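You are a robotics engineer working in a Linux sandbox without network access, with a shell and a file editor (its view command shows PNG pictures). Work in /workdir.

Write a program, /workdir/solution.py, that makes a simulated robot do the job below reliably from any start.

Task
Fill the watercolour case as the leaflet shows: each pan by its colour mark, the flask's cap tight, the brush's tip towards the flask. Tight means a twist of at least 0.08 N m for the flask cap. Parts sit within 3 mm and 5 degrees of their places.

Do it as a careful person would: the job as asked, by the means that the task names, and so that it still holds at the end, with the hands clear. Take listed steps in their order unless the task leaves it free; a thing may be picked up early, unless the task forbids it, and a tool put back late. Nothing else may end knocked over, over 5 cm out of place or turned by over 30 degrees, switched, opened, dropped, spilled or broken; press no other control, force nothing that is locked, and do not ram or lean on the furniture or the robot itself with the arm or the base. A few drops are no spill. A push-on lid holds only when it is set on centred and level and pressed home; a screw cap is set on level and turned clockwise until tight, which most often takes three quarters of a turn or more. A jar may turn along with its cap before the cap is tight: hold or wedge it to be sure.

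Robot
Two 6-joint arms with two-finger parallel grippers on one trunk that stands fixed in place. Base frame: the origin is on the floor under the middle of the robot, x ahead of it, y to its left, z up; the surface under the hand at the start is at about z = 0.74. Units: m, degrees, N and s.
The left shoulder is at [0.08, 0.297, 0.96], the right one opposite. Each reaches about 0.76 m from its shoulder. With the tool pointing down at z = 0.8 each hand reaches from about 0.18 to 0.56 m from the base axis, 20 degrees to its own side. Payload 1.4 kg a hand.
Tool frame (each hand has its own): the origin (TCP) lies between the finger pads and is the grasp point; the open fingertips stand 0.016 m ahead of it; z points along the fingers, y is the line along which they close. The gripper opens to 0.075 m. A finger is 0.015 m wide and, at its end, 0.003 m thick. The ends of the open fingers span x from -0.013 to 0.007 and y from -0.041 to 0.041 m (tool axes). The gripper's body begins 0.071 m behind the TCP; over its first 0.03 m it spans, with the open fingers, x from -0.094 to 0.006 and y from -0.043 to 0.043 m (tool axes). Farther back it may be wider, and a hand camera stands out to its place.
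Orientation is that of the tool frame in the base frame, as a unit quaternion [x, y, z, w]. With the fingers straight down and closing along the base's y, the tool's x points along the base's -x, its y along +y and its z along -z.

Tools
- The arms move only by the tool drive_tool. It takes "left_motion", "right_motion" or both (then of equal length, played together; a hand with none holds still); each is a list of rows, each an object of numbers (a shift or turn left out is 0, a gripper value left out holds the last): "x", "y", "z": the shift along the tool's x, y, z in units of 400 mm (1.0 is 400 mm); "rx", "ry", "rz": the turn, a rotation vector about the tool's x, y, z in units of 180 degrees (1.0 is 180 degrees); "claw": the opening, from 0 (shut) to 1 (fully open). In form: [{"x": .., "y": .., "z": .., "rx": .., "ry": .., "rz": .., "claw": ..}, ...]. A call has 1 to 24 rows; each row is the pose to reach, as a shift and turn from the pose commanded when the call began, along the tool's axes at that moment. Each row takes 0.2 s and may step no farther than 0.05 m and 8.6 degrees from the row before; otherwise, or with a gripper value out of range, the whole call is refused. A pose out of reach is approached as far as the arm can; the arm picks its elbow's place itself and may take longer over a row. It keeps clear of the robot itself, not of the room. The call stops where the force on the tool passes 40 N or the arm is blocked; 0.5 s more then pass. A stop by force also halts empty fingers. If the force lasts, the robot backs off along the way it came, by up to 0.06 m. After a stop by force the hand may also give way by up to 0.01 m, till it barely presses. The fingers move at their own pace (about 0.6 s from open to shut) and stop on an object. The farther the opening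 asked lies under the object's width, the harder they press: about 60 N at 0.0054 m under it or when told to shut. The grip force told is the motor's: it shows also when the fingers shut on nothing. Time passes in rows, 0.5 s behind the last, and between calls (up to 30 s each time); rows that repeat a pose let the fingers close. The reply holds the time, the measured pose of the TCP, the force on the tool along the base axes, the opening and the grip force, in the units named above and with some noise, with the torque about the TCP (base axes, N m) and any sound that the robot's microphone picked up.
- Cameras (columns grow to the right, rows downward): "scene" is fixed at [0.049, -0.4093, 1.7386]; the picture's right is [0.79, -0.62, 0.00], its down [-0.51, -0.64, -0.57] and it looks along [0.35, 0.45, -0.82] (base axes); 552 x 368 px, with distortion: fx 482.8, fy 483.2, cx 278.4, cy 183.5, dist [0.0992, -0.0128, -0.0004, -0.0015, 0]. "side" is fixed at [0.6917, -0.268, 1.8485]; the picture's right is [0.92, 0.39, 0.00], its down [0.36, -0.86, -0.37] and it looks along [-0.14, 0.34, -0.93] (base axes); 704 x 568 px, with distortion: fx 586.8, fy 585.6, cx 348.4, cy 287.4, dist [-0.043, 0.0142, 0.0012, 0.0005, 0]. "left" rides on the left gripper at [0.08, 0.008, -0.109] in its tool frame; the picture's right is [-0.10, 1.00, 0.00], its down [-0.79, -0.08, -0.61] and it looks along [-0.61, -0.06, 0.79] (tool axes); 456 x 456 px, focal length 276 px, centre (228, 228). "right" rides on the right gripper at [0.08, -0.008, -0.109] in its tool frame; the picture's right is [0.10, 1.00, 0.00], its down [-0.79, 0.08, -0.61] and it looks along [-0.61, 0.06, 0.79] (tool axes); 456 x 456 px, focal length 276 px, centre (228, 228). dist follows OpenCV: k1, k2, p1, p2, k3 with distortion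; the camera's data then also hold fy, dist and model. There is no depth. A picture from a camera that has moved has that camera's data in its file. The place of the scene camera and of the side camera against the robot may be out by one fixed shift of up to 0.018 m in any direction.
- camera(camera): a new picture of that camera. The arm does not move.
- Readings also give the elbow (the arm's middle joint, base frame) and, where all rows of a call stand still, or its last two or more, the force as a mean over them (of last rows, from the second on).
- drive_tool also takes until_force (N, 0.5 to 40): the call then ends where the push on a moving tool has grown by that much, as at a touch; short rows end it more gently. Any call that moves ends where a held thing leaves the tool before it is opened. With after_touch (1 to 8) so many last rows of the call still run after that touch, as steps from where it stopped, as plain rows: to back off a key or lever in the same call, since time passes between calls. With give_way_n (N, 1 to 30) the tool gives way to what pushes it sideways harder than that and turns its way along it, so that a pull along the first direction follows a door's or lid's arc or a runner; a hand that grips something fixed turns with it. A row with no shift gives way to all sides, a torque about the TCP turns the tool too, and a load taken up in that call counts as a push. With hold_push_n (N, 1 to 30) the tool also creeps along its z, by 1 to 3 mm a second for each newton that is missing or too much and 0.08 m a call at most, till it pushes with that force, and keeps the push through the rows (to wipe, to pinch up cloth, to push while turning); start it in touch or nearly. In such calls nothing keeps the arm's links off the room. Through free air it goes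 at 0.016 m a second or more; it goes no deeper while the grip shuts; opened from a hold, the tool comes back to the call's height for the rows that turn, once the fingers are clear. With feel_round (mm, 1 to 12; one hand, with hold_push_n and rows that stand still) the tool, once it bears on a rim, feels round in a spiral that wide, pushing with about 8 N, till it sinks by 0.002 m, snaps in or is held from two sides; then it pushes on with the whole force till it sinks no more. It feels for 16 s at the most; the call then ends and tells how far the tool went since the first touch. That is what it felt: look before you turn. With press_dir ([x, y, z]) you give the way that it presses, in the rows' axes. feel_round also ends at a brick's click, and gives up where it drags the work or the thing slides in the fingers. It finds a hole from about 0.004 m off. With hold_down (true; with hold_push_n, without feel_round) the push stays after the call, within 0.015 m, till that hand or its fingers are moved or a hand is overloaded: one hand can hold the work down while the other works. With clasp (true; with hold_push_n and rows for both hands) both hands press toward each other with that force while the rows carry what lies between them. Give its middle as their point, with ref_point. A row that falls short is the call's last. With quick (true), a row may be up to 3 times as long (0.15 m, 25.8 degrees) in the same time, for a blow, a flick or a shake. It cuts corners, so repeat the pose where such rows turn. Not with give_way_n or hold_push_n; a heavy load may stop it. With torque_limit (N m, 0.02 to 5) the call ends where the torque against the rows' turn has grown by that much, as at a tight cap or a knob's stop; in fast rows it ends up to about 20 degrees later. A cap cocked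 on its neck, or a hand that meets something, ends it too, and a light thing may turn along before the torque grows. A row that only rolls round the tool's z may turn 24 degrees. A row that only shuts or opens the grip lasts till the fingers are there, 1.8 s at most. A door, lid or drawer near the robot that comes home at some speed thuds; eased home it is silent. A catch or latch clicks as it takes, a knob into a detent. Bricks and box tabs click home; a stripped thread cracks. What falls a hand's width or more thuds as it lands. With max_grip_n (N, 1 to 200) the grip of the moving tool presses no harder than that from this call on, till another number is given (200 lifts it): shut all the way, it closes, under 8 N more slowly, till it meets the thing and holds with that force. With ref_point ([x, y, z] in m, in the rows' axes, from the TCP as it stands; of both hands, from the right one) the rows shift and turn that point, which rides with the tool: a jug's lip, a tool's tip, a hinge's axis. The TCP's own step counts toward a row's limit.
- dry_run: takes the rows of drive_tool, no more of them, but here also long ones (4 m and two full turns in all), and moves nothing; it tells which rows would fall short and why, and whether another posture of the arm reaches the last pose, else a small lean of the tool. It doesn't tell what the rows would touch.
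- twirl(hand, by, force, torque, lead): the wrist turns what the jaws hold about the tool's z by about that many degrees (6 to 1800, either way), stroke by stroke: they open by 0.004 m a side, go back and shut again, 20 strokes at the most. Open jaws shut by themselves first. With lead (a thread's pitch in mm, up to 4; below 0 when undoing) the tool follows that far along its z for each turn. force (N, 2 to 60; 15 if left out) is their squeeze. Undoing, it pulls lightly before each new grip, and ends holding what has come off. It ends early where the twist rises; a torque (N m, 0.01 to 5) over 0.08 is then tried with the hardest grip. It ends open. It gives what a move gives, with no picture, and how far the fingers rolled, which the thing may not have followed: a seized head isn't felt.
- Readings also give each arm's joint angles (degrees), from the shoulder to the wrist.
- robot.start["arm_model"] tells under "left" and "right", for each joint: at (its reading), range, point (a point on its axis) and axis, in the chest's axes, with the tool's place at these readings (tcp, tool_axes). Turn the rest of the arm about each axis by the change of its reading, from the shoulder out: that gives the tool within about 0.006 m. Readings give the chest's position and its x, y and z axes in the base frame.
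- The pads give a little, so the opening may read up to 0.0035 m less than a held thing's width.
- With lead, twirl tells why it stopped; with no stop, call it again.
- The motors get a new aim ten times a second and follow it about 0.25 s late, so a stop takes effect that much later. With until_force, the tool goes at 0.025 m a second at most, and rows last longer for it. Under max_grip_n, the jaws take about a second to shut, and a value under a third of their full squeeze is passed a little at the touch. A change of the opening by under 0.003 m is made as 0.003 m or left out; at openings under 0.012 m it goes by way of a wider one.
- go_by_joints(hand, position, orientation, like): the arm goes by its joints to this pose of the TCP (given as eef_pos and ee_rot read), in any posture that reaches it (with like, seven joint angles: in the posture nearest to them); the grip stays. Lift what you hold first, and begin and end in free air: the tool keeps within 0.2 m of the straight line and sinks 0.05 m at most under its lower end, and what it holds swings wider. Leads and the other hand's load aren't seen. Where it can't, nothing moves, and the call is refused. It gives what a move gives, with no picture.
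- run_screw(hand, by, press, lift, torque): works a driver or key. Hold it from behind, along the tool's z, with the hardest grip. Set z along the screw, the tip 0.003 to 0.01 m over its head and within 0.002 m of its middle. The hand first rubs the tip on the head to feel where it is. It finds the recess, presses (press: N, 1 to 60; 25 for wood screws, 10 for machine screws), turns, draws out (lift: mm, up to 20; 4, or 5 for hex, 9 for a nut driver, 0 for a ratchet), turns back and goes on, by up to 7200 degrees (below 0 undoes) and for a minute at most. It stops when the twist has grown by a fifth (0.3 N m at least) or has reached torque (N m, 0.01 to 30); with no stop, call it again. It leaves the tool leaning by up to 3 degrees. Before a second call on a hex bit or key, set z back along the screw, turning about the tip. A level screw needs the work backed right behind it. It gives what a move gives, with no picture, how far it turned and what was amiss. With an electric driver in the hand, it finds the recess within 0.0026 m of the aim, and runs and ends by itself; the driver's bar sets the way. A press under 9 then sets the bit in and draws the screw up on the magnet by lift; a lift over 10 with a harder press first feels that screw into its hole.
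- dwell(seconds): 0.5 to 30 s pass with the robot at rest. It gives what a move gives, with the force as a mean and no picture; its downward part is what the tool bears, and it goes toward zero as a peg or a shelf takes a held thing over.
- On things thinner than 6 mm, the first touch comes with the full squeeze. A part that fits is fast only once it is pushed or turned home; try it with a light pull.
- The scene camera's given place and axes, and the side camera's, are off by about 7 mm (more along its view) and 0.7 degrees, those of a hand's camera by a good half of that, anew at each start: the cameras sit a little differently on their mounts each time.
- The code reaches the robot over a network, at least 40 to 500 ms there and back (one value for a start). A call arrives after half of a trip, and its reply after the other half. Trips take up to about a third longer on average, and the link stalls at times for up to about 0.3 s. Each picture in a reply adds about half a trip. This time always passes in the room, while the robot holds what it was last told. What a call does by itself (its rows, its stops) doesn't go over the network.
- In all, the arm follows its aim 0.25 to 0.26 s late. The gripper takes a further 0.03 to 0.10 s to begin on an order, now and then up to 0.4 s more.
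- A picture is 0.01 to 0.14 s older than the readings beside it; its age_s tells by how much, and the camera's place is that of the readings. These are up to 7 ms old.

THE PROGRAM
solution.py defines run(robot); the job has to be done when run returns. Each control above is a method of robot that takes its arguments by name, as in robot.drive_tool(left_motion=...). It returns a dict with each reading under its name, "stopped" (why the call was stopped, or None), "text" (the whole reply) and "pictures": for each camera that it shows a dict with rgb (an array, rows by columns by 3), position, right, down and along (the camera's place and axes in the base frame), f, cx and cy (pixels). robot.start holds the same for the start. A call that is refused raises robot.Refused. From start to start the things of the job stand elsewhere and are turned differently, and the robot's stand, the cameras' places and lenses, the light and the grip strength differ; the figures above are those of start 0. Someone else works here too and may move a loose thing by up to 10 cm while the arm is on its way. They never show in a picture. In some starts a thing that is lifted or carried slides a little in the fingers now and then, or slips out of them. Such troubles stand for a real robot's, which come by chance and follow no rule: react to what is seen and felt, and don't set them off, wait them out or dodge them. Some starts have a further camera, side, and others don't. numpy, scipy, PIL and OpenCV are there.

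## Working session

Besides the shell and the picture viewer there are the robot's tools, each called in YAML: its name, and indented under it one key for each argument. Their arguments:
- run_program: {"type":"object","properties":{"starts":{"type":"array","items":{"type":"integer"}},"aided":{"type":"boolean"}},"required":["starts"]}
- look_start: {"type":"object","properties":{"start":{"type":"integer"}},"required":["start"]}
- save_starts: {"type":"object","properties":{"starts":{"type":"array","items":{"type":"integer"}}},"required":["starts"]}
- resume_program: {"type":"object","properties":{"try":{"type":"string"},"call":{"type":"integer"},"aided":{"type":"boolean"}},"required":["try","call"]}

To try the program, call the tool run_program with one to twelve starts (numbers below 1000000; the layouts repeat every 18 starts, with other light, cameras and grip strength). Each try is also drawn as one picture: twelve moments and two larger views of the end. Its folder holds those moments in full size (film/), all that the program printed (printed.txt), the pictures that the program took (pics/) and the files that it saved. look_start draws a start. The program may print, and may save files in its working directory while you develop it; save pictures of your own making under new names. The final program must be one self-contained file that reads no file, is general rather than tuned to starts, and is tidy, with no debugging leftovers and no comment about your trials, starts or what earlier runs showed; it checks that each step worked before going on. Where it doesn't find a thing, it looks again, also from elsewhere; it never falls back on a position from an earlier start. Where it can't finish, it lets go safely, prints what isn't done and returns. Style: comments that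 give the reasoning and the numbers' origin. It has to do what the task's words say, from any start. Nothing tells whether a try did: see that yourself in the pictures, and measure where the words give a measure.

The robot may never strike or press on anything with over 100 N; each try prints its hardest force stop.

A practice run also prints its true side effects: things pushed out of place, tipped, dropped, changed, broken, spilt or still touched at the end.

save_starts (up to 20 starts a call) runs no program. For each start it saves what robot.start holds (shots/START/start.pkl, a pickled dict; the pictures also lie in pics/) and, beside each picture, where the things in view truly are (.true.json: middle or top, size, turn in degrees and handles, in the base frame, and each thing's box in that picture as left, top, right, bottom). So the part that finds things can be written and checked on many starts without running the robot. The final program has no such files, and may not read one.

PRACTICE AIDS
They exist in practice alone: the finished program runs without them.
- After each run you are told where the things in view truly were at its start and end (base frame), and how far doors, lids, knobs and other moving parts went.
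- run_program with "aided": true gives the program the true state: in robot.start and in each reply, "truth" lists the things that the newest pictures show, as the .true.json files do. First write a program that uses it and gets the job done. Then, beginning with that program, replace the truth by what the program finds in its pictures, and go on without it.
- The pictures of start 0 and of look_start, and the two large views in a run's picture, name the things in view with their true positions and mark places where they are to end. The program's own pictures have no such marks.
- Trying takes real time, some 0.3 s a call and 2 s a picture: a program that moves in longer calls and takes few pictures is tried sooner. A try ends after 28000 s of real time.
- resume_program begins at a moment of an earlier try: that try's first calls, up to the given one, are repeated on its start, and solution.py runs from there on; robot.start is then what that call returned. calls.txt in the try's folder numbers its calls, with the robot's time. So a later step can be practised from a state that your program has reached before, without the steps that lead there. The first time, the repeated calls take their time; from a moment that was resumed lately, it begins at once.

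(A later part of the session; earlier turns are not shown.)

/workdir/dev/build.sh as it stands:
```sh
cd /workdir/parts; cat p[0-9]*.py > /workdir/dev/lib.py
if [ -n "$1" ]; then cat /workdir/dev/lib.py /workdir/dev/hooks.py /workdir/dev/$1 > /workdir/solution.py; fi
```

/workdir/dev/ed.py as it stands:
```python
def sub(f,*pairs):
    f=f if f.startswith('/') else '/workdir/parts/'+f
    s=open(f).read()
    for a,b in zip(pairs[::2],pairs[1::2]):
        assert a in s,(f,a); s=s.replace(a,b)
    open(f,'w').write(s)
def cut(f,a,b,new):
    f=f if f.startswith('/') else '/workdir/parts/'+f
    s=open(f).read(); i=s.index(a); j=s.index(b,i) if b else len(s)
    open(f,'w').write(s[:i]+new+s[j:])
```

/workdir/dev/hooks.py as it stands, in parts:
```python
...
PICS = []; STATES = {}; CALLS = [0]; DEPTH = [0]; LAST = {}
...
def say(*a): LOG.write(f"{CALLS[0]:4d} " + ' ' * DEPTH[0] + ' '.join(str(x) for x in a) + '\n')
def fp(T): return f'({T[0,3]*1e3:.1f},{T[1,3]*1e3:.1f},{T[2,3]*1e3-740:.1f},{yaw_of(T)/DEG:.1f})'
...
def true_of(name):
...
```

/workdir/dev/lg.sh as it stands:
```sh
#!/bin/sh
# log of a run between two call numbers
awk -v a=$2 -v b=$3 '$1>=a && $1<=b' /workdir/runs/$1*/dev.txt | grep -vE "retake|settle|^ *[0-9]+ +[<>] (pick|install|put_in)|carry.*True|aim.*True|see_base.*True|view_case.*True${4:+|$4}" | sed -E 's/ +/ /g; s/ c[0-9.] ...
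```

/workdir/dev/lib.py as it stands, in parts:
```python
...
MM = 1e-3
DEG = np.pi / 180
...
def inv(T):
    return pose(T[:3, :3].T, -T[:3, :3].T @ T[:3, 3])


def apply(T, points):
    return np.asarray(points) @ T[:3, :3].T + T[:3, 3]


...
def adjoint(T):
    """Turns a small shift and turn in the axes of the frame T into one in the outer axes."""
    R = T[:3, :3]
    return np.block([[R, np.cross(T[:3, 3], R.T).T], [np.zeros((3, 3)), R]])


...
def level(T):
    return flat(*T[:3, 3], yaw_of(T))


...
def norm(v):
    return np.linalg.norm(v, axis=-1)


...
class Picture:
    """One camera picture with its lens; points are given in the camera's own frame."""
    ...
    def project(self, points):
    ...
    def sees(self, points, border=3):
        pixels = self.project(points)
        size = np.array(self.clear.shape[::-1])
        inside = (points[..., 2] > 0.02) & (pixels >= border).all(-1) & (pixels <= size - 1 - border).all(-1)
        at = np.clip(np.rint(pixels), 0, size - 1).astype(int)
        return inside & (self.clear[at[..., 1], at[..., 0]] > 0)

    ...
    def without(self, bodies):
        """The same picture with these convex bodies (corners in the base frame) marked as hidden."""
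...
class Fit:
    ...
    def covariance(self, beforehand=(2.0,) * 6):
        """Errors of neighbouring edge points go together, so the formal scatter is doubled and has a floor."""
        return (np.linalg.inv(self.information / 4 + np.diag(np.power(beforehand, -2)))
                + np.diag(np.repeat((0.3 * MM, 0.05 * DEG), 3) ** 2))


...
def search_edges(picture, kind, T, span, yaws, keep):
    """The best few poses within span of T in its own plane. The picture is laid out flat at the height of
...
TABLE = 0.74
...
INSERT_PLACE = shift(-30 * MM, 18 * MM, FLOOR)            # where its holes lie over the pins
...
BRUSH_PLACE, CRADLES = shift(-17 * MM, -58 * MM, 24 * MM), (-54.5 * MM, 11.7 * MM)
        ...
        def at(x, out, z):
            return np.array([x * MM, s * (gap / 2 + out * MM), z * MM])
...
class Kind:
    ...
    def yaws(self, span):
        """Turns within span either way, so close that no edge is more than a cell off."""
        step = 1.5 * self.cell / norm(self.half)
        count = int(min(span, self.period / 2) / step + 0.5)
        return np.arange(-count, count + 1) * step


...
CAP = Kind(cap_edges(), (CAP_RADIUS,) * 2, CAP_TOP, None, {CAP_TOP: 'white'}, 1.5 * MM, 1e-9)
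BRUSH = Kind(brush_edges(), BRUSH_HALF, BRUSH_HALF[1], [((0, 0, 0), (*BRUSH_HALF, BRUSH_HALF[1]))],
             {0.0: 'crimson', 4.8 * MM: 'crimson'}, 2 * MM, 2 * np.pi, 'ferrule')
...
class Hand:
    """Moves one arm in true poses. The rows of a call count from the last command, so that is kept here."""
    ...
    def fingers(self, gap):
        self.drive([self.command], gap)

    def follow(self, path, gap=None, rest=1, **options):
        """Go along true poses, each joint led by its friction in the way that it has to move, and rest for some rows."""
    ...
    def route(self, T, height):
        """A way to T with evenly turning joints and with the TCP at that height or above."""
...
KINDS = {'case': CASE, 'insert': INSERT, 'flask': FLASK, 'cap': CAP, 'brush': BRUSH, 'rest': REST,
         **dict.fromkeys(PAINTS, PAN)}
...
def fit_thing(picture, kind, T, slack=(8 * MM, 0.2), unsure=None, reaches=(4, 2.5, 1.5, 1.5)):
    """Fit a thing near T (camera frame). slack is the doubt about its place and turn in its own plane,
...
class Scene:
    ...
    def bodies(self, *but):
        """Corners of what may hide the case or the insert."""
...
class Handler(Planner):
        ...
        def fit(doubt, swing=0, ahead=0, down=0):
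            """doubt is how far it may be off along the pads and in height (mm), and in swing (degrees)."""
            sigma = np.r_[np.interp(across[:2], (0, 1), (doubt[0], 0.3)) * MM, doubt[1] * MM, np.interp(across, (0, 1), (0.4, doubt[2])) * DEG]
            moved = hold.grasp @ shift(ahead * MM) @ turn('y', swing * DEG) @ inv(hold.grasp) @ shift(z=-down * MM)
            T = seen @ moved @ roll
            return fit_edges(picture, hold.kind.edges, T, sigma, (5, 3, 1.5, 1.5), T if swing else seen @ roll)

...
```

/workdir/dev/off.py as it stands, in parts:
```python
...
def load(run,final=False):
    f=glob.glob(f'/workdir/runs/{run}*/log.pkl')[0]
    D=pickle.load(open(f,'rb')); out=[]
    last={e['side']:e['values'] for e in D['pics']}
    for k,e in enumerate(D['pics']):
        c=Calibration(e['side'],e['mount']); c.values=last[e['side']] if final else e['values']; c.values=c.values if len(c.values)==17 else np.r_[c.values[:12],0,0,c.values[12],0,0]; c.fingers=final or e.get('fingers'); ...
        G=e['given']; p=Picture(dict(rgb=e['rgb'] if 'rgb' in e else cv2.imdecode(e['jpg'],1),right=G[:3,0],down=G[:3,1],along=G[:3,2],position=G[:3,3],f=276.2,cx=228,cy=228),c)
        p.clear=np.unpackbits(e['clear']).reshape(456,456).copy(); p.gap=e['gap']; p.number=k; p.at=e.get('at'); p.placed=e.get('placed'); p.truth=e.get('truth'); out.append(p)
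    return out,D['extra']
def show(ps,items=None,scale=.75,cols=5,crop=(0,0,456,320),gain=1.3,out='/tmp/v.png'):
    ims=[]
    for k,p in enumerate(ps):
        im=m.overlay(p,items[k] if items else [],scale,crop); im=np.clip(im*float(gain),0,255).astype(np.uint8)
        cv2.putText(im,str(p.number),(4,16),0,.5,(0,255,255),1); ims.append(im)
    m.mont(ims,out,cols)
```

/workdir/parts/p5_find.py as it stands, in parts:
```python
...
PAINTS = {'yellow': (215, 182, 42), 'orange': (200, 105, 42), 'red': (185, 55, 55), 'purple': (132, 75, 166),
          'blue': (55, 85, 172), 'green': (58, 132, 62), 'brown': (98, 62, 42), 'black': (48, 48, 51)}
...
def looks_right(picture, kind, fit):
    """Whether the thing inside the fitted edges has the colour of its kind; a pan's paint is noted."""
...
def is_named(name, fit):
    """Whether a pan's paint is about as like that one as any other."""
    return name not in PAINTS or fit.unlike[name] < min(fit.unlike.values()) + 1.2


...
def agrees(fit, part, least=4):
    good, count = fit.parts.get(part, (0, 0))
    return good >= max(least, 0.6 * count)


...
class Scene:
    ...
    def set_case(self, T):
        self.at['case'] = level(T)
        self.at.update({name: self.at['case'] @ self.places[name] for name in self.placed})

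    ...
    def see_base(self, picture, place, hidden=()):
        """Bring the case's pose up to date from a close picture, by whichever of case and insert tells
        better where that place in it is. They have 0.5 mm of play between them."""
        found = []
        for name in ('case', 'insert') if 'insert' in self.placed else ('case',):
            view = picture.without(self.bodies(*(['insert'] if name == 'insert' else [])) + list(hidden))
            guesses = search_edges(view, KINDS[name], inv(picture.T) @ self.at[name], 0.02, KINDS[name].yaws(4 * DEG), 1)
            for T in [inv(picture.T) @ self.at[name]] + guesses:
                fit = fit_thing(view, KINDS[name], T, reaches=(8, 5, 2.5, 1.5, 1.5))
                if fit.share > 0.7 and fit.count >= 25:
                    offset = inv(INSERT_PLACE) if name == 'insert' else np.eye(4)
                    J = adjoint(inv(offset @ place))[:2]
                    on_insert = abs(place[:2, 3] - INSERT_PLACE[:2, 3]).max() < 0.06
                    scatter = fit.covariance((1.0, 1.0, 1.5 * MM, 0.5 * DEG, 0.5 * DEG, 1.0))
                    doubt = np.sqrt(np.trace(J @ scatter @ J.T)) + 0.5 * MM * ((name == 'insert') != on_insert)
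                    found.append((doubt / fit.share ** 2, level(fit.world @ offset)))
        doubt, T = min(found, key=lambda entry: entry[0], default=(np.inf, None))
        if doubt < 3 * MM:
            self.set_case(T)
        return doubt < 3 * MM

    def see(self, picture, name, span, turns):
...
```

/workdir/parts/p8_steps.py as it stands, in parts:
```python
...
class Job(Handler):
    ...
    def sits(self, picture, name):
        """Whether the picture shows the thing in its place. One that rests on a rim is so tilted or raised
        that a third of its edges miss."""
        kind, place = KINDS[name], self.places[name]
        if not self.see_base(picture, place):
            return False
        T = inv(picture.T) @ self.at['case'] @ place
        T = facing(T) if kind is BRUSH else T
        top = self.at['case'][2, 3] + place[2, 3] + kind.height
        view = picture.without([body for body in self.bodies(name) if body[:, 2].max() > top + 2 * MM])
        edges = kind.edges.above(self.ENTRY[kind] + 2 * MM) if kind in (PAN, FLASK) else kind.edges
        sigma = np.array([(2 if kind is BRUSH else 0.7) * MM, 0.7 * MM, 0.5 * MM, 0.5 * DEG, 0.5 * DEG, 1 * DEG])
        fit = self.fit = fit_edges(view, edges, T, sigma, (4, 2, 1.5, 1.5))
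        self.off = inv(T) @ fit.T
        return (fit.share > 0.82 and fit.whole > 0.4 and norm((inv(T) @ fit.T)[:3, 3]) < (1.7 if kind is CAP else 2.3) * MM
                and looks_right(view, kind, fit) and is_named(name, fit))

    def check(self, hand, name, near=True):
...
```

View /tmp/v.png

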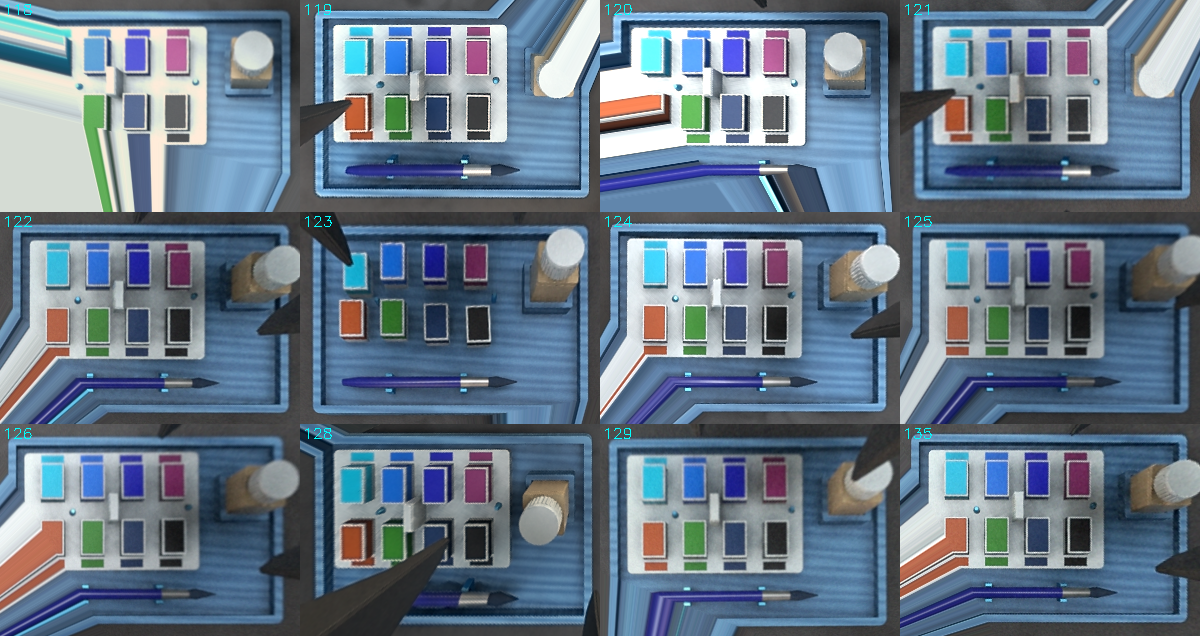

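```bash
cd /workdir; sh dev/lg.sh 043_start124 372 547 "nudge|stroke True|see_held.*= True \[ ?-?0\.? " 130; echo; sh dev/lg.sh 043_start135 166 205 "see_held.*= True \[ ?-?0\.? "
```

```text
 372 see p98 cap 20.0m 209.4m = True (475.0,-413.9,-0.2,-2.8)true(476,-412,0,-170,t0)
 374 close_on <cap right w29 l0 g27.4> = True 
 387 hook 1 1.5 0.38089993776579956 8.78184452521935
 393 hook 1 1.5 0.1895470784720743 8.78184452521935
 399 hook 1 -0.5 -0.28621867879008445 8.78184452521935
 405 hook 1 3.5 0.42591046348594563 8.78184452521935
 405 tip_on <cap right w29 l0 g27.4> (456.0,-60.7,50.4,175.4) 0 = False [-2.2 -1.6 9.2 -0.4 0.9 0. ]
 414 hook 1 3.5 -2.4811292349167235 7.677123998543811
 414 tip_on <cap right w29 l0 g27.4> (456.7,-61.7,51.1,175.2) 1 = True [-1.6 -1.1 5.2 -0.2 0.8 -0. ]
 414 > tighten
 474 STOPPED drive_tool stopped in row 6 (right hand): the torque grew by the amount asked; the commanded pose is now the measured
 474 stroke False 0.03 0.0 0.0274 [ -1.5 0.9 -5.2 -1. -0.6 -70.3]
 492 STOPPED drive_tool stopped in row 3 (right hand): the torque grew by the amount asked; the commanded pose is now the measured
 492 stroke False 0.02 0.06 0.0277 [ -1.2 0.1 -0.2 0.2 -0.1 -88. ]
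 499 sits p102 cap = True fit35/0.83 [ 0.1 -0.2 -0.2 -0. -0. 0. ] true(458,-63,50,8,t0)
 499 < tighten = True 
 499 < achieve = True 
 499 CHECKPOINT achieve ('cap',) t=968.5 cpu=83
 499 > achieve brush
 502 see p103 brush 20.0m 209.4m = True (669.8,-312.5,17.6,-79.6)true(669,-310,12,-80,t0)
 504 close_on <brush right w10 l22 g8.6> = True 
 505 see_held <brush right w10 l22 g8.6> p104 = True [ 1. 0.1 1.1 -0. -0.2 0.1]
 517 lower <brush right w10 l22 g8.6> (359.7,-143.0,22.5,-5.0) 0 = True [ 0.3 0.5 -0.5 0.1 0. 0.1]
 520 sits p108 brush = False fit39/0.54 [ 0. -0.5 -0. -0. 0. -0.1] true(360,-144,18,-5,t18)
 522 sits p109 brush = False fit37/0.51 [-0. -0.4 0. -0. 0. -0.2] true(360,-144,18,-5,t18)
 524 sits p110 brush = False fit40/0.62 [ 0. -0.4 0. -0. 0.1 0.1] true(360,-144,18,-5,t18)
 528 see_askew p112 brush 15.0m 261.8m = True (358.5,-143.3,23.0,-5.0)t0true(360,-144,18,-5,t18)
 532 close_on <brush right w10 l0 g8.6> = True 
 533 see_held <brush right w10 l0 g8.6> p113 = True [ 0.2 -0. -0.1 -0. 0.1 0.1]
 541 lower <brush right w10 l0 g8.6> (344.9,-140.5,22.6,-4.8) 0 = True [ 0.1 -0.5 -0.4 -0.2 0.1 -0. ]
 544 sits p115 brush = True fit70/0.97 [-0.4 -0.3 -0. 0. -0. -0.1] true(346,-142,18,-5,t18)
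 544 < achieve = True 
 544 CHECKPOINT achieve ('brush',) t=1026.6 cpu=85
 544 > inspect
 546 sits p116 yellow = True fit68/1.00 [0. 0.4 0.3 0.5 0. 0.3] true(288,-36,12,175,t0)
 546 sits p116 orange = True fit68/1.00 [0.2 0.4 0.1 0.2 0.1 0.4] true(324,-39,12,175,t0)
 546 sits p116 red = True fit66/1.00 [ 0.4 0.4 -0.2 0.1 0.2 0.2] true(359,-42,12,175,t0)
 546 sits p116 purple = True fit68/1.00 [ 0.5 0.4 -0.1 -0. 0.2 0.3] true(395,-45,12,175,t0)
 546 sits p116 blue = True fit68/1.00 [ 0.1 0.7 -0.3 0.2 -0.2 -0.2] true(283,-85,12,-5,t0)
 546 sits p116 green = True fit66/1.00 [ 0.3 0.6 0.2 0.2 0. -0.2] true(319,-88,12,175,t0)
 546 sits p116 brown = True fit68/1.00 [ 0. 0.5 -0.1 0.2 0.2 -0.2] true(355,-91,12,-5,t0)
 546 sits p116 black = True fit68/1.00 [ 0.1 0.6 -0.3 -0. 0.4 -0.1] true(390,-94,12,-5,t0)
 546 sits p116 cap = True fit44/0.96 [ 0. -0.4 -0.1 -0.1 -0. 0. ] true(458,-63,50,8,t0)
 546 sits p116 brush = True fit51/0.96 [-0.4 -0.3 0.1 -0. -0.1 -0. ] true(346,-142,18,-5,t18)
 546 < inspect = None 
 547 PEAK MB 411

 169 see p56 yellow 20.0m 209.4m = True (388.9,-185.8,0.8,57.8)true(391,-184,0,-122,t0)
 171 close_on <yellow right w21 l20 g19.7> = True 
 180 tip_in <yellow right w21 l20 g19.7> (384.9,118.4,11.5,104.9) 0 = True [ 0.5 0.2 2.1 0.1 -0.2 0.1]
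 183 sits p59 yellow = False fit46/0.74 [-0.3 1. -0.7 -0.9 -0.1 0.1] true(385,120,12,-75,t0)
 185 sits p60 yellow = False fit51/0.75 [-1. 0.9 -0.3 -0.7 -0.7 -0.1] true(385,120,12,-75,t0)
 187 sits p61 yellow = False fit43/0.74 [-1. 0.6 0.6 0.1 -0.2 0.1] true(385,120,12,-75,t0)
 193 see_askew p63 yellow 15.0m 261.8m = True (384.3,120.5,12.4,-75.3)t3true(385,120,12,-75,t0)
 195 close_on <yellow left w21 l0 g20.0> = True 
 202 tip_in <yellow left w21 l0 g20.0> (383.9,120.0,11.6,-74.7) 0 = True [ 0.1 -0.6 1.8 -0. 0.2 -0.2]
 205 sits p66 yellow = True fit66/0.97 [-0.3 0.2 0.4 0.2 0. -0.2] true(383,119,12,-75,t0)
 205 < achieve = True 
 205 CHECKPOINT achieve ('yellow',) t=461.8 cpu=72
 205 > achieve orange
```

```bash
cd /workdir; awk '$1>=505 && $1<=520' runs/043_start124/dev.txt | sed -E 's/ +/ /g' | cut -c1-150; cd dev; cat > t43.py <<'EOF'
from off import *
ps,_=load('043_start124',True)
for k in (105,106,107):
    p=ps[k]; s=object.__new__(Job); s.at=dict(p.at); s.placed=p.placed; 
    for name in ('case','insert'):
        view=p.without(s.bodies(*(['insert'] if name=='insert' else [])))
        guesses = search_edges(view, KINDS[name], inv(p.T) @ s.at[name], 0.02, KINDS[name].yaws(4 * DEG), 1)
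        for T in [inv(p.T) @ s.at[name]] + guesses:
            f=fit_thing(view, KINDS[name], T, reaches=(8, 5, 2.5, 1.5, 1.5))
            offset = inv(INSERT_PLACE) if name == 'insert' else np.eye(4)
            J = adjoint(inv(offset @ BRUSH_PLACE))[:2]
            print(k,name,f.count,round(f.share,2),(level(f.world@offset)[:2,3]*1e3).round(1),np.sqrt(np.diag(J@f.covariance((1.0, 1.0, 1.5 * MM, 0.5 * DEG, 0.5 * DEG, 1.0))@J.T))*1e3,{k:(int(a),int(b)) for k,(a,b) in f.parts.items()})
show([ps[i] for i in (105,106,107)],scale=.9,cols=3)
EOF
python3 t43.py | sed "s/np.str_//g"
```

```text
 505 see_held <brush right w10 lean22 c2.4 gap8.6> p104 = True [ 1. 0.1 1.1 -0. -0.2 0.1]
 506 < pick = <brush right w10 lean22 c2.4 gap8.6> 
 506 > put_in <brush right w10 lean22 c2.4 gap8.6>
 507 carry <brush right w10 lean22 c2.4 gap8.6> (345.8,-141.2,48.9,-5.0) = True 
 508 see_held <brush right w10 lean22 c2.4 gap8.6> p105 = True [ 0. -0. 0. 0. -0. -0.]
 508 see_base p105 (-17.0,-58.0,-716.0,0.0) = True (374.8,-84.9,-1.5,-4.8)true(368,-86,0,-5,t0)
 510 see_held <brush right w10 lean22 c2.4 gap8.6> p106 = True [ 0. -0. 0. -0. -0. 0.]
 510 see_base p106 (-17.0,-58.0,-716.0,0.0) = True (382.7,-87.0,-1.8,-5.0)true(368,-86,0,-5,t0)
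 512 see_held <brush right w10 lean22 c2.4 gap8.6> p107 = True [ 0. -0. 0. -0. -0. -0.]
 512 see_base p107 (-17.0,-58.0,-716.0,0.0) = True (381.7,-86.7,-1.5,-5.0)true(368,-86,0,-5,t0)
 512 aim <brush right w10 lean22 c2.4 gap8.6> (-17.0,-58.0,-716.0,0.0) 24.0m = True 
 516 settle right (343.5,-141.6,45.0,-4.9) 1.0m = 1.1m [ 0.1 0.3 -1.1]
 517 lower <brush right w10 lean22 c2.4 gap8.6> (359.7,-143.0,22.5,-5.0) 0 = True [ 0.3 0.5 -0.5 0.1 0. 0.1]
 520 see_base p108 (-17.0,-58.0,-716.0,0.0) = True (367.6,-84.1,-0.8,-4.8)true(368,-86,0,-5,t0)
 520 sits p108 brush = False fit39/0.54 [ 0. -0.5 -0. -0. 0. -0.1] true(360,-144,18,-5,t18)
105 case 82 1.0 [367.4 -84.3] [0.72 0.34] {('walls'): (26, 26), ('socket'): (7, 7), ('rim'): (49, 49)}
105 case 84 0.95 [374.8 -84.9] [0.34 0.36] {('walls'): (28, 28), ('socket'): (1, 1), ('rim'): (55, 59)}
105 insert 110 0.96 [367.2 -84.1] [0.32 0.31] {('outline'): (55, 55), ('marks'): (39, 39), ('holes'): (16, 20)}
106 case 81 1.0 [368.1 -85.7] [0.91 0.32] {('walls'): (26, 26), ('socket'): (5, 5), ('rim'): (50, 50)}
106 case 77 0.78 [388.5 -87.5] [0.47 0.36] {('walls'): (28, 32), ('foot'): (1, 9), ('rim'): (48, 58)}
106 insert 77 0.58 [374.  -85.9] [0.48 0.34] {('outline'): (47, 66), ('marks'): (28, 48), ('holes'): (2, 19)}
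106 insert 153 0.96 [368.1 -85.4] [0.32 0.31] {('pockets'): (30, 33), ('outline'): (63, 63), ('marks'): (46, 47), ('holes'): (14, 16)}
107 case 82 0.89 [381.6 -86.7] [0.75 0.34] {('walls'): (24, 27), ('socket'): (11, 15), ('rim'): (47, 50)}
107 case 72 0.73 [394.7 -87.9] [999.52   0.4 ] {('walls'): (27, 32), ('rim'): (45, 67)}
107 insert 87 0.61 [383.2 -86.5] [0.33 0.33] {('outline'): (63, 73), ('marks'): (16, 45), ('holes'): (8, 24)}
```

View /tmp/v.png

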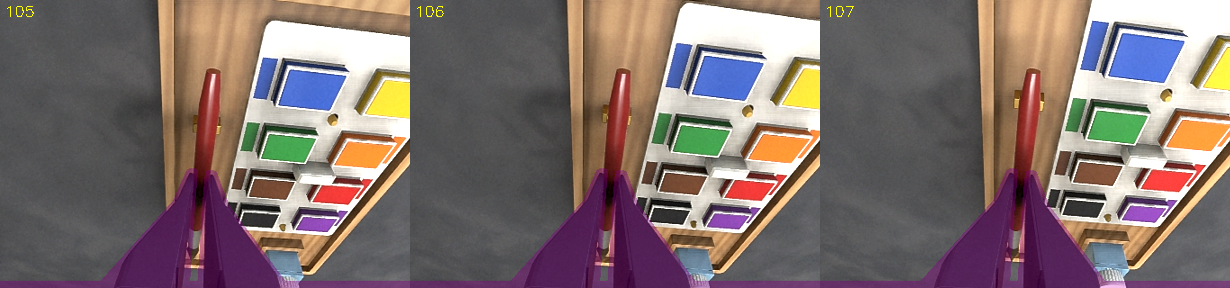

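```bash
cd /workdir/dev; cat > e1.py <<'EOF'
from ed import *
sub('p5_find.py',
'''        better where that place in it is. They have 0.5 mm of play between them."""''',
'''        better where that place in it is. They have 0.5 mm of play between them. A wall that is hardly in
        view can be taken for another edge, so only fits count that agree with the best supported one."""''',
'''                    found.append((doubt / fit.share ** 2, level(fit.world @ offset)))
        doubt, T = min(found, key=lambda entry: entry[0], default=(np.inf, None))
        if doubt < 3 * MM:
            self.set_case(T)
        return doubt < 3 * MM
''',
'''                    if doubt < 3 * MM * fit.share ** 2:
                        found.append((doubt / fit.share ** 2, fit.count * fit.share ** 2, level(fit.world @ offset)))
        if found:
            surest = max(found, key=lambda entry: entry[1])[2]
            found = [entry for entry in found if norm(((entry[2] - surest) @ place)[:2, 3]) < 3 * MM]
            self.set_case(min(found, key=lambda entry: entry[0])[2])
        return bool(found)
''')
sub('p8_steps.py',
'''        return (fit.share > 0.82 and fit.whole > 0.4 and norm((inv(T) @ fit.T)[:3, 3]) < (1.7 if kind is CAP else 2.3) * MM
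                and looks_right(view, kind, fit) and is_named(name, fit))
''',
'''        if kind is BRUSH and not (agrees(fit, 'ferrule') or agrees(fit, 'end')):          # nothing else fixes it lengthwise
            return False
        return (fit.share > 0.82 and fit.whole > 0.4 and norm((inv(T) @ fit.T)[:3, 3]) < (1.7 if kind is CAP else 2.3) * MM
                and looks_right(view, kind, fit) and is_named(name, fit))
''')
EOF
python3 e1.py; cat > x13.py <<'EOF'
import random, os
random.seed(os.getcwd()); DROPPED = set()
_travel = Hand.travel
def _dropping(self, T, height=TABLE + 0.1, gap=None):
    h = self.hold
    if h and h.name != 'case' and h.name not in DROPPED and sys._getframe(1).f_code.co_name == 'carry':
        DROPPED.add(h.name)
        if random.random() < (0.5 if h.name in PAINTS else 0.7):
            path = self.route(T, height); k = random.randint(1, len(path) - 1) if len(path) > 1 else 0
            if k: self.follow(path[:k])
            self.follow(path[k:k + 2], h.width + 0.008, 0)
            say('DROP', h.name, k, len(path), fp(h.pose))
            self.fingers(0)
            return False
    return _travel(self, T, height, gap)
Hand.travel = _dropping
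_search = Job.search
def _s(self, name):
    n = len(PICS); r = _search(self, name)
    LAST['job'].at.setdefault(name, None)
    say('SEARCHED', name, r, len(PICS) - n, fp(self.at[name]) + true_of(name) if r else '')
    if self.at[name] is None: del self.at[name]
    return r
Job.search = _s
EOF
cat x7.py; sh build.sh x13.py; grep -h "left the tool" ../runs/0[234]*/dev.txt | wc -l; grep -A1 "left the tool" ../runs/0[234]*/dev.txt | grep -v STOPPED | cut -c1-110
```

```text
def run(robot):
    try: _run(Counted(robot))
    finally: dump()
3
../runs/031_start103/dev.txt- 546     > search brush
--
../runs/032_start116/dev.txt- 148     carry <insert right w24 lean15 c1.6 gap0.0> (487.2,-120.3,42.0,-86.4) = 
--
../runs/038_start127/dev.txt- 149    > put_back <insert left w24 lean5 c1.4 gap0.0>
```

run_program:
  starts: [131,132,133,134,136]
  aided: true

```text
start 131: the program ran to its end; ended at 1549 s after 799 calls; force stops 0; side effects: none; picture: runs/044_start131/film.png
truly, at the start (base frame, m): watercolour case middle [0.49, -0.08, 0.752], turned -90.0 degrees; pan insert middle [0.588, 0.141, 0.751], turned 169.0 degrees; paint pan middle [0.346, -0.254, 0.747], turned -88.0 degrees; paint pan middle [0.323, 0.123, 0.747], turned -91.0 degrees; paint pan middle [0.407, 0.224, 0.747], turned 170.0 degrees; paint pan middle [0.395, -0.422, 0.747], turned 31.0 degrees; paint pan middle [0.461, 0.165, 0.747], turned 120.0 degrees; paint pan middle [0.541, -0.244, 0.747], turned -90.0 degrees; paint pan middle [0.476, -0.263, 0.747], turned -66.0 degrees; paint pan middle [0.335, 0.264, 0.747], turned -139.0 degrees; water flask middle [0.599, -0.305, 0.764], turned -74.0 degrees; wash brush middle [0.671, -0.235, 0.757], turned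 -79.0 degrees; flask cap middle [0.511, -0.353, 0.747], turned -21.0 degrees
truly, at the end (base frame, m): watercolour case middle [0.365, -0.05, 0.752], turned -89.0 degrees; pan insert middle [0.382, -0.02, 0.763], turned -89.0 degrees; paint pan middle [0.397, -0.222, 0.747], turned 91.0 degrees; paint pan middle [0.407, -0.002, 0.759], turned -89.0 degrees; paint pan middle [0.408, -0.038, 0.759], turned 91.0 degrees; paint pan middle [0.408, -0.074, 0.759], turned 91.0 degrees; paint pan middle [0.357, 0.033, 0.759], turned 90.0 degrees; paint pan middle [0.357, -0.002, 0.759], turned -89.0 degrees; paint pan middle [0.515, -0.213, 0.75], turned 14.0 degrees; paint pan middle [0.358, -0.075, 0.759], turned -89.0 degrees; water flask middle [0.537, -0.105, 0.756], turned -52.0 degrees; wash brush middle [0.637, -0.199, 0.745], turned -80.0 degrees; flask cap middle [0.511, -0.353, 0.747], turned -21.0 degrees
Not done: yellow, brown, flask, cap, brush

start 132: the program ran to its end; ended at 983 s after 523 calls; force stops 0; side effects: none; picture: runs/044_start132/film.png
truly, at the start (base frame, m): watercolour case middle [0.642, 0.05, 0.752], turned 161.0 degrees; pan insert middle [0.637, 0.351, 0.751], turned 110.0 degrees; paint pan middle [0.346, -0.111, 0.747], turned 44.0 degrees; paint pan middle [0.352, 0.223, 0.747], turned -86.0 degrees; paint pan middle [0.461, 0.476, 0.747], turned 97.0 degrees; paint pan middle [0.521, -0.241, 0.747], turned -132.0 degrees; paint pan middle [0.443, 0.164, 0.747], turned -164.0 degrees; paint pan middle [0.433, 0.037, 0.747], turned -1.0 degrees; paint pan middle [0.325, -0.192, 0.747], turned -2.0 degrees; paint pan middle [0.342, 0.298, 0.747], turned -121.0 degrees; water flask middle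 [0.489, -0.109, 0.764], turned 150.0 degrees; wash brush middle [0.633, -0.238, 0.757], turned -73.0 degrees; flask cap middle [0.421, -0.176, 0.747], turned -55.0 degrees; brush rest middle [0.631, -0.23, 0.748], turned -73.0 degrees
truly, at the end (base frame, m): watercolour case middle [0.361, 0.041, 0.752], turned -178.0 degrees; pan insert middle [0.392, 0.024, 0.763], turned -178.0 degrees; paint pan middle [0.447, 0.001, 0.759], turned 2.0 degrees; paint pan middle [0.411, 0.0, 0.759], turned -178.0 degrees; paint pan middle [0.375, -0.002, 0.759], turned 2.0 degrees; paint pan middle [0.339, -0.002, 0.759], turned 2.0 degrees; paint pan middle [0.445, 0.051, 0.759], turned -178.0 degrees; paint pan middle [0.409, 0.05, 0.759], turned 2.0 degrees; paint pan middle [0.373, 0.048, 0.759], turned 2.0 degrees; paint pan middle [0.336, 0.047, 0.759], turned -178.0 degrees; water flask middle [0.271, -0.143, 0.756], turned -179.0 degrees; wash brush middle [0.376, 0.099, 0.764], turned -178.0 degrees; flask cap middle [0.421, -0.176, 0.747], turned -55.0 degrees
Not done: flask, cap

start 133: the program ran to its end; ended at 1043 s after 533 calls; force stops 0; side effects: none; picture: runs/044_start133/film.png
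truly, at the start (base frame, m): watercolour case middle [0.605, 0.009, 0.752], turned 163.0 degrees; pan insert middle [0.679, 0.322, 0.751], turned 92.0 degrees; paint pan middle [0.354, -0.092, 0.747], turned -130.0 degrees; paint pan middle [0.42, 0.178, 0.747], turned 45.0 degrees; paint pan middle [0.332, 0.251, 0.747], turned -70.0 degrees; paint pan middle [0.421, -0.245, 0.747], turned 171.0 degrees; paint pan middle [0.49, 0.176, 0.747], turned 9.0 degrees; paint pan middle [0.427, -0.09, 0.747], turned 90.0 degrees; paint pan middle [0.36, -0.225, 0.747], turned 143.0 degrees; paint pan middle [0.454, 0.282, 0.747], turned -77.0 degrees; water flask middle [0.541, -0.161, 0.764], turned 57.0 degrees; wash brush middle [0.659, -0.245, 0.757], turned -92.0 degrees; flask cap middle [0.451, -0.15, 0.747], turned -125.0 degrees
truly, at the end (base frame, m): watercolour case middle [0.4, 0.029, 0.752], turned 168.0 degrees; pan insert middle [0.426, 0.005, 0.763], turned 168.0 degrees; paint pan middle [0.473, -0.03, 0.759], turned -12.0 degrees; paint pan middle [0.438, -0.023, 0.759], turned -12.0 degrees; paint pan middle [0.403, -0.015, 0.759], turned 168.0 degrees; paint pan middle [0.368, -0.008, 0.759], turned 168.0 degrees; paint pan middle [0.483, 0.019, 0.759], turned -12.0 degrees; paint pan middle [0.448, 0.026, 0.759], turned 168.0 degrees; paint pan middle [0.413, 0.033, 0.759], turned 168.0 degrees; paint pan middle [0.442, 0.18, 0.75], turned -8.0 degrees; water flask middle [0.307, 0.018, 0.776], turned 78.0 degrees; wash brush middle [0.428, 0.083, 0.764], turned 168.0 degrees; flask cap middle [0.292, -0.089, 0.747], turned -18.0 degrees
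Not done: black, cap

start 134: the program ran to its end; ended at 1496 s after 767 calls; force stops 0; side effects: none; picture: runs/044_start134/film.png
truly, at the start (base frame, m): watercolour case middle [0.471, -0.151, 0.752], turned -86.0 degrees; pan insert middle [0.691, 0.159, 0.751], turned -179.0 degrees; paint pan middle [0.462, -0.419, 0.747], turned -94.0 degrees; paint pan middle [0.289, 0.002, 0.747], turned 130.0 degrees; paint pan middle [0.3, 0.088, 0.747], turned 168.0 degrees; paint pan middle [0.446, -0.574, 0.747], turned 64.0 degrees; paint pan middle [0.388, 0.036, 0.747], turned -1.0 degrees; paint pan middle [0.281, -0.341, 0.747], turned -146.0 degrees; paint pan middle [0.328, -0.428, 0.747], turned 134.0 degrees; paint pan middle [0.502, 0.111, 0.747], turned 136.0 degrees; water flask middle [0.517, -0.325, 0.764], turned -145.0 degrees; wash brush middle [0.59, -0.364, 0.757], turned -90.0 degrees; flask cap middle [0.44, -0.477, 0.747], turned -30.0 degrees; brush rest middle [0.59, -0.356, 0.748], turned -90.0 degrees
truly, at the end (base frame, m): watercolour case middle [0.471, -0.151, 0.752], turned -86.0 degrees; pan insert middle [0.487, -0.119, 0.763], turned -87.0 degrees; paint pan middle [0.509, -0.064, 0.759], turned -86.0 degrees; paint pan middle [0.511, -0.1, 0.759], turned 93.0 degrees; paint pan middle [0.513, -0.136, 0.759], turned -87.0 degrees; paint pan middle [0.515, -0.171, 0.759], turned 93.0 degrees; paint pan middle [0.459, -0.067, 0.759], turned -87.0 degrees; paint pan middle [0.461, -0.103, 0.759], turned -87.0 degrees; paint pan middle [0.463, -0.138, 0.759], turned 93.0 degrees; paint pan middle [0.465, -0.174, 0.759], turned -87.0 degrees; water flask middle [0.486, -0.36, 0.756], turned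 -90.0 degrees; wash brush middle [0.412, -0.139, 0.764], turned -86.0 degrees; flask cap middle [0.44, -0.477, 0.747], turned -30.0 degrees
Not done: purple, flask, cap

start 136: the program ran to its end; ended at 1335 s after 722 calls; force stops 0; side effects: none; picture: runs/044_start136/film.png
truly, at the start (base frame, m): watercolour case middle [0.533, -0.101, 0.752], turned -19.0 degrees; pan insert middle [0.599, 0.159, 0.751], turned -108.0 degrees; paint pan middle [0.344, -0.226, 0.747], turned -67.0 degrees; paint pan middle [0.459, 0.122, 0.747], turned -81.0 degrees; paint pan middle [0.323, 0.244, 0.747], turned -74.0 degrees; paint pan middle [0.382, -0.287, 0.747], turned 57.0 degrees; paint pan middle [0.404, 0.092, 0.747], turned -146.0 degrees; paint pan middle [0.441, -0.281, 0.747], turned 32.0 degrees; paint pan middle [0.417, -0.349, 0.747], turned -140.0 degrees; paint pan middle [0.245, 0.094, 0.747], turned 97.0 degrees; water flask middle [0.519, -0.294, 0.764], turned -100.0 degrees; wash brush middle [0.595, -0.346, 0.757], turned -113.0 degrees; flask cap middle [0.492, -0.398, 0.747], turned -79.0 degrees; brush rest middle [0.598, -0.339, 0.748], turned -113.0 degrees
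truly, at the end (base frame, m): watercolour case middle [0.401, -0.087, 0.752], turned -50.0 degrees; pan insert middle [0.396, -0.052, 0.763], turned -50.0 degrees; paint pan middle [0.381, 0.005, 0.759], turned -50.0 degrees; paint pan middle [0.403, -0.023, 0.759], turned -50.0 degrees; paint pan middle [0.427, -0.05, 0.759], turned -50.0 degrees; paint pan middle [0.449, -0.078, 0.759], turned 130.0 degrees; paint pan middle [0.361, 0.081, 0.75], turned 41.0 degrees; paint pan middle [0.365, -0.054, 0.759], turned 129.0 degrees; paint pan middle [0.388, -0.081, 0.759], turned 130.0 degrees; paint pan middle [0.41, -0.11, 0.759], turned -50.0 degrees; water flask middle [0.481, -0.135, 0.776], turned 129.0 degrees; wash brush middle [0.344, -0.11, 0.764], turned -50.0 degrees; flask cap middle [0.481, -0.135, 0.797], turned -169.0 degrees
Not done: blue
```

```bash
cd /workdir; grep -h -E "DROP|SEARCHED" runs/044*/dev.txt | sed -E 's/ +/ /g' | cut -c1-100
```

```text
 0 DROP yellow 5 13 (413.2,-121.3,60.4,-89.0)
 0 SEARCHED yellow False 22 
 0 SEARCHED yellow False 19 
 0 DROP red 6 11 (427.7,29.1,51.8,-69.2)
 0 SEARCHED red True 1 (434.5,96.4,0.0,-49.9)
 0 DROP purple 3 14 (434.1,-337.2,52.9,47.3)
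 0 SEARCHED purple True 1 (411.9,-395.7,0.0,37.1)
 0 DROP blue 2 8 (426.2,105.2,47.9,-71.9)
 0 SEARCHED blue True 1 (461.7,162.1,0.0,-60.6)
 0 DROP green 9 12 (356.6,-1.5,48.2,-89.0)
 0 SEARCHED green True 1 (407.6,-35.5,27.4,-79.6)
 0 DROP brown 7 21 (424.7,-167.0,49.6,-5.7)
 0 SEARCHED brown True 20 (396.7,4.8,-4.7,-179.3)
 0 DROP flask 9 13 (422.4,-144.6,52.9,2.4)
 0 SEARCHED flask False 22 
 0 SEARCHED flask False 19 
 0 DROP brush 2 14 (594.9,-148.9,46.8,-82.1)
 0 SEARCHED brush True 1 (638.8,-200.7,5.0,-82.0)
 0 SEARCHED yellow False 19 
 0 SEARCHED flask False 19 
 0 SEARCHED yellow False 19 
 0 SEARCHED flask False 19 
 0 DROP insert 7 13 (551.4,349.0,27.7,162.3)
 0 SEARCHED insert True 1 (565.4,348.1,0.0,150.7)
 0 DROP yellow 6 22 (366.3,-82.3,57.2,87.6)
 0 SEARCHED yellow True 1 (334.0,-84.3,0.0,70.3)
 0 DROP red 3 17 (490.7,370.8,48.1,-103.6)
 0 SEARCHED red True 1 (474.7,442.6,0.0,-90.5)
 0 DROP purple 5 17 (461.1,-135.3,62.1,99.0)
 0 SEARCHED purple True 1 (495.6,-175.9,0.0,78.7)
 0 DROP brown 6 12 (382.1,-34.6,57.5,0.8)
 0 SEARCHED brown True 1 (374.0,-91.6,0.0,-1.4)
 0 DROP flask 10 16 (326.5,-9.7,54.4,64.1)
 0 SEARCHED flask True 1 (428.1,49.8,9.1,93.5)
 0 DROP brush 1 26 (620.2,-223.7,70.8,-78.6)
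 0 SEARCHED brush True 1 (627.5,-240.5,20.7,-75.1)
 0 DROP insert 13 16 (488.0,479.2,28.9,30.1)
 0 SEARCHED insert True 1 (506.2,471.4,0.0,36.6)
 0 DROP orange 1 10 (432.2,154.5,51.6,37.4)
 0 SEARCHED orange True 1 (405.3,178.8,0.0,45.1)
 0 DROP purple 1 10 (427.2,-212.3,51.4,-9.2)
 0 SEARCHED purple True 1 (419.1,-246.7,0.0,-9.4)
 0 DROP blue 7 8 (484.7,20.1,36.1,-11.5)
 0 SEARCHED blue True 1 (488.5,20.9,12.2,-12.1)
 0 SEARCHED blue True 1 (487.4,20.9,13.0,-11.4)
 0 DROP green 12 13 (450.4,28.2,35.0,-11.2)
 0 SEARCHED green True 1 (450.6,28.0,12.2,-10.8)
 0 DROP brown 11 12 (415.7,37.1,36.3,-11.1)
 0 SEARCHED brown True 1 (415.7,35.6,11.8,-10.3)
 0 DROP black 10 14 (389.2,64.7,48.4,179.4)
 0 SEARCHED black True 1 (447.3,-1.5,1.2,-107.7)
 0 DROP cap 8 10 (306.7,20.7,75.4,48.8)
 0 SEARCHED cap True 1 (379.0,57.4,28.5,48.9)
 0 SEARCHED cap True 1 (436.5,9.2,15.1,48.8)
 0 DROP brush 8 23 (567.4,-94.9,43.6,-133.4)
 0 SEARCHED brush True 1 (586.8,-128.2,10.9,-125.5)
 0 SEARCHED insert True 1 (674.4,168.3,-1.4,179.8)
 0 DROP red 3 22 (291.1,66.9,31.8,14.4)
 0 SEARCHED red True 1 (297.0,80.9,0.0,1.5)
 0 DROP insert 4 16 (582.4,129.1,31.8,-168.8)
 0 SEARCHED insert True 1 (613.4,145.2,0.0,-173.0)
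 0 DROP orange 2 21 (324.3,61.3,30.1,-77.7)
 0 SEARCHED orange True 1 (336.4,70.7,0.0,-61.1)
 0 DROP purple 4 16 (505.7,-449.1,60.5,73.6)
 0 SEARCHED purple True 1 (479.5,-513.2,0.0,68.8)
 0 DROP blue 13 14 (459.8,-66.0,36.9,-86.4)
 0 SEARCHED blue True 1 (460.5,-64.6,11.9,-86.2)
 0 DROP green 2 13 (334.8,-315.9,58.0,46.6)
 0 SEARCHED green True 1 (294.3,-346.8,0.0,18.5)
 0 DROP brown 1 15 (345.7,-407.6,48.6,-48.9)
 0 SEARCHED brown True 1 (328.2,-426.3,0.0,-45.1)
 0 DROP flask 7 9 (506.0,-235.9,38.8,3.3)
 0 SEARCHED flask False 22 
 0 SEARCHED flask True 17 (520.4,-180.3,11.0,-88.2)
 0 SEARCHED flask True 2 (460.7,-89.9,8.0,-88.6)
 0 SEARCHED flask True 3 (460.2,-97.5,18.0,-86.0)
 0 SEARCHED flask True 20 (500.4,-182.5,13.4,-87.3)
 0 SEARCHED flask True 2 (509.3,-230.7,8.0,-88.9)
 0 SEARCHED flask True 1 (497.8,-364.5,-5.3,-0.7)
 0 SEARCHED flask False 22 
 0 SEARCHED flask True 17 (500.7,-183.1,11.4,-87.2)
 0 SEARCHED flask True 2 (516.3,-159.5,16.6,-88.2)
 0 SEARCHED flask True 2 (528.2,-160.8,3.8,-86.4)
 0 DROP brush 6 12 (486.5,-192.8,65.4,-87.6)
 0 SEARCHED brush True 1 (543.1,-252.4,26.8,-92.9)
 0 DROP insert 5 16 (517.4,66.9,35.1,-85.7)
 0 SEARCHED insert True 1 (541.7,103.1,0.0,-93.9)
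 0 DROP orange 1 10 (449.5,104.0,48.7,-76.5)
 0 SEARCHED orange True 1 (456.4,121.7,0.0,-81.0)
 0 DROP purple 2 10 (414.5,-238.3,53.6,78.0)
 0 SEARCHED purple True 1 (379.9,-285.4,0.0,57.6)
 0 DROP blue 5 12 (372.6,32.6,48.6,-12.2)
 0 SEARCHED blue False 22 
 0 SEARCHED blue False 19 
 0 DROP brown 20 21 (381.9,-82.5,33.6,-49.4)
 0 SEARCHED brown True 1 (382.8,-82.7,12.9,-49.3)
 0 DROP cap 22 25 (476.6,-144.2,79.6,-133.8)
 0 SEARCHED cap True 1 (474.2,-170.8,20.4,-135.8)
 0 SEARCHED blue False 19 
 0 SEARCHED blue False 19 
```

```bash
cd /workdir/dev; cat > t44.py <<'EOF'
from off import *
ims=[]
for run,p3 in (('044_start131',(.397,-.222,.747)),('044_start131',(.515,-.213,.75)),('044_start131',(.537,-.105,.756)),('044_start131',(.637,-.199,.745)),('044_start132',(.271,-.143,.756)),('044_start133',(.442,.18,.75)),('044_start133',(.292,-.089,.747)),('044_start134',(.486,-.36,.756)),('044_start136',(.361,.081,.75))):
    ps,_=load(run,True); p3=np.array(p3); c=[]
    for p in ps[-45:]:
        q=apply(inv(p.T),p3[None])
        if p.sees(q,25)[0]: c.append((q[0,2],p,p.project(q)[0]))
    c.sort(key=lambda e:e[0])
    for d,p,px in (c[0],c[len(c)//2]):
        s=130/(276*.08/d); M=np.array([[s,0,65-s*px[0]],[0,s,65-s*px[1]]])
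        im=cv2.warpAffine(np.clip(p.rgb*1.1,0,255).astype(np.uint8),M,(130,130),flags=cv2.INTER_CUBIC)[...,::-1].copy(); cv2.putText(im,f'{run[-3:]} {p.number}',(2,12),0,.4,(0,255,255),1); ims.append(im)
cv2.imwrite('/tmp/v.png',np.vstack([np.hstack(ims[0::2]),np.hstack(ims[1::2])]))
EOF
python3 t44.py
```

```text
Traceback (most recent call last):
  File "/workdir/dev/t44.py", line 4, in <module>
    ps,_=load(run,True); p3=np.array(p3); c=[]
         ~~~~^^^^^^^^^^
  File "/workdir/dev/off.py", line 6, in load
    f=glob.glob(f'/workdir/runs/{run}*/log.pkl')[0]
      ~~~~~~~~~~~~~~~~~~~~~~~~~~~~~~~~~~~~~~~~~~^^^
IndexError: list index out of range
```

View /tmp/v.png

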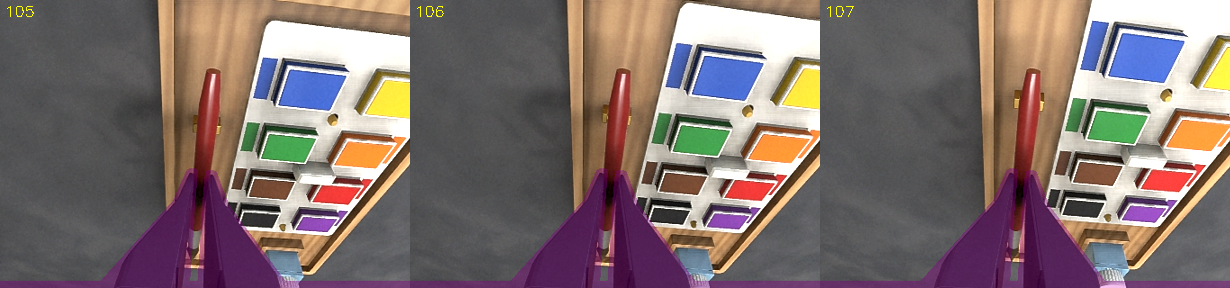

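```bash
cd /workdir/dev; ls ../runs/044_start131/pics | tail -3; cat > t44.py <<'EOF'
from off import *
import json
ims=[]
for run,p3 in (('044_start131',(.397,-.222,.747)),('044_start131',(.515,-.213,.75)),('044_start131',(.537,-.105,.756)),('044_start131',(.637,-.199,.745)),('044_start132',(.271,-.143,.756)),('044_start133',(.442,.18,.75)),('044_start133',(.292,-.089,.747)),('044_start134',(.486,-.36,.756)),('044_start136',(.361,.081,.75))):
    p3=np.array(p3); c=[]
    for f in sorted(glob.glob(f'/workdir/runs/{run}/pics/*.json'))[-60:]:
        d=json.load(open(f))
        if 'position' not in d: continue
        p=Picture(dict(d,rgb=np.zeros((312,456,3)))); q=apply(inv(p.given),p3[None])
        if p.sees(q,35)[0]: c.append((q[0,2],f,p.project(q)[0]))
    c.sort(key=lambda e:e[0])
    for d,f,px in (c[0],c[len(c)//2]):
        s=130/(276*.1/d); M=np.array([[s,0,65-s*px[0]],[0,s,65-s*px[1]]])
        im=cv2.warpAffine(cv2.imread(f[:-5]+'.png'),M,(130,130),flags=cv2.INTER_CUBIC); cv2.putText(im,f'{run[-3:]}',(2,12),0,.4,(0,255,255),1); ims.append(im)
cv2.imwrite('/tmp/v.png',np.vstack([np.hstack(ims[0::2]),np.hstack(ims[1::2])]))
EOF
python3 t44.py
```

```text
851_right.png
853_right.json
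853_right.png
```

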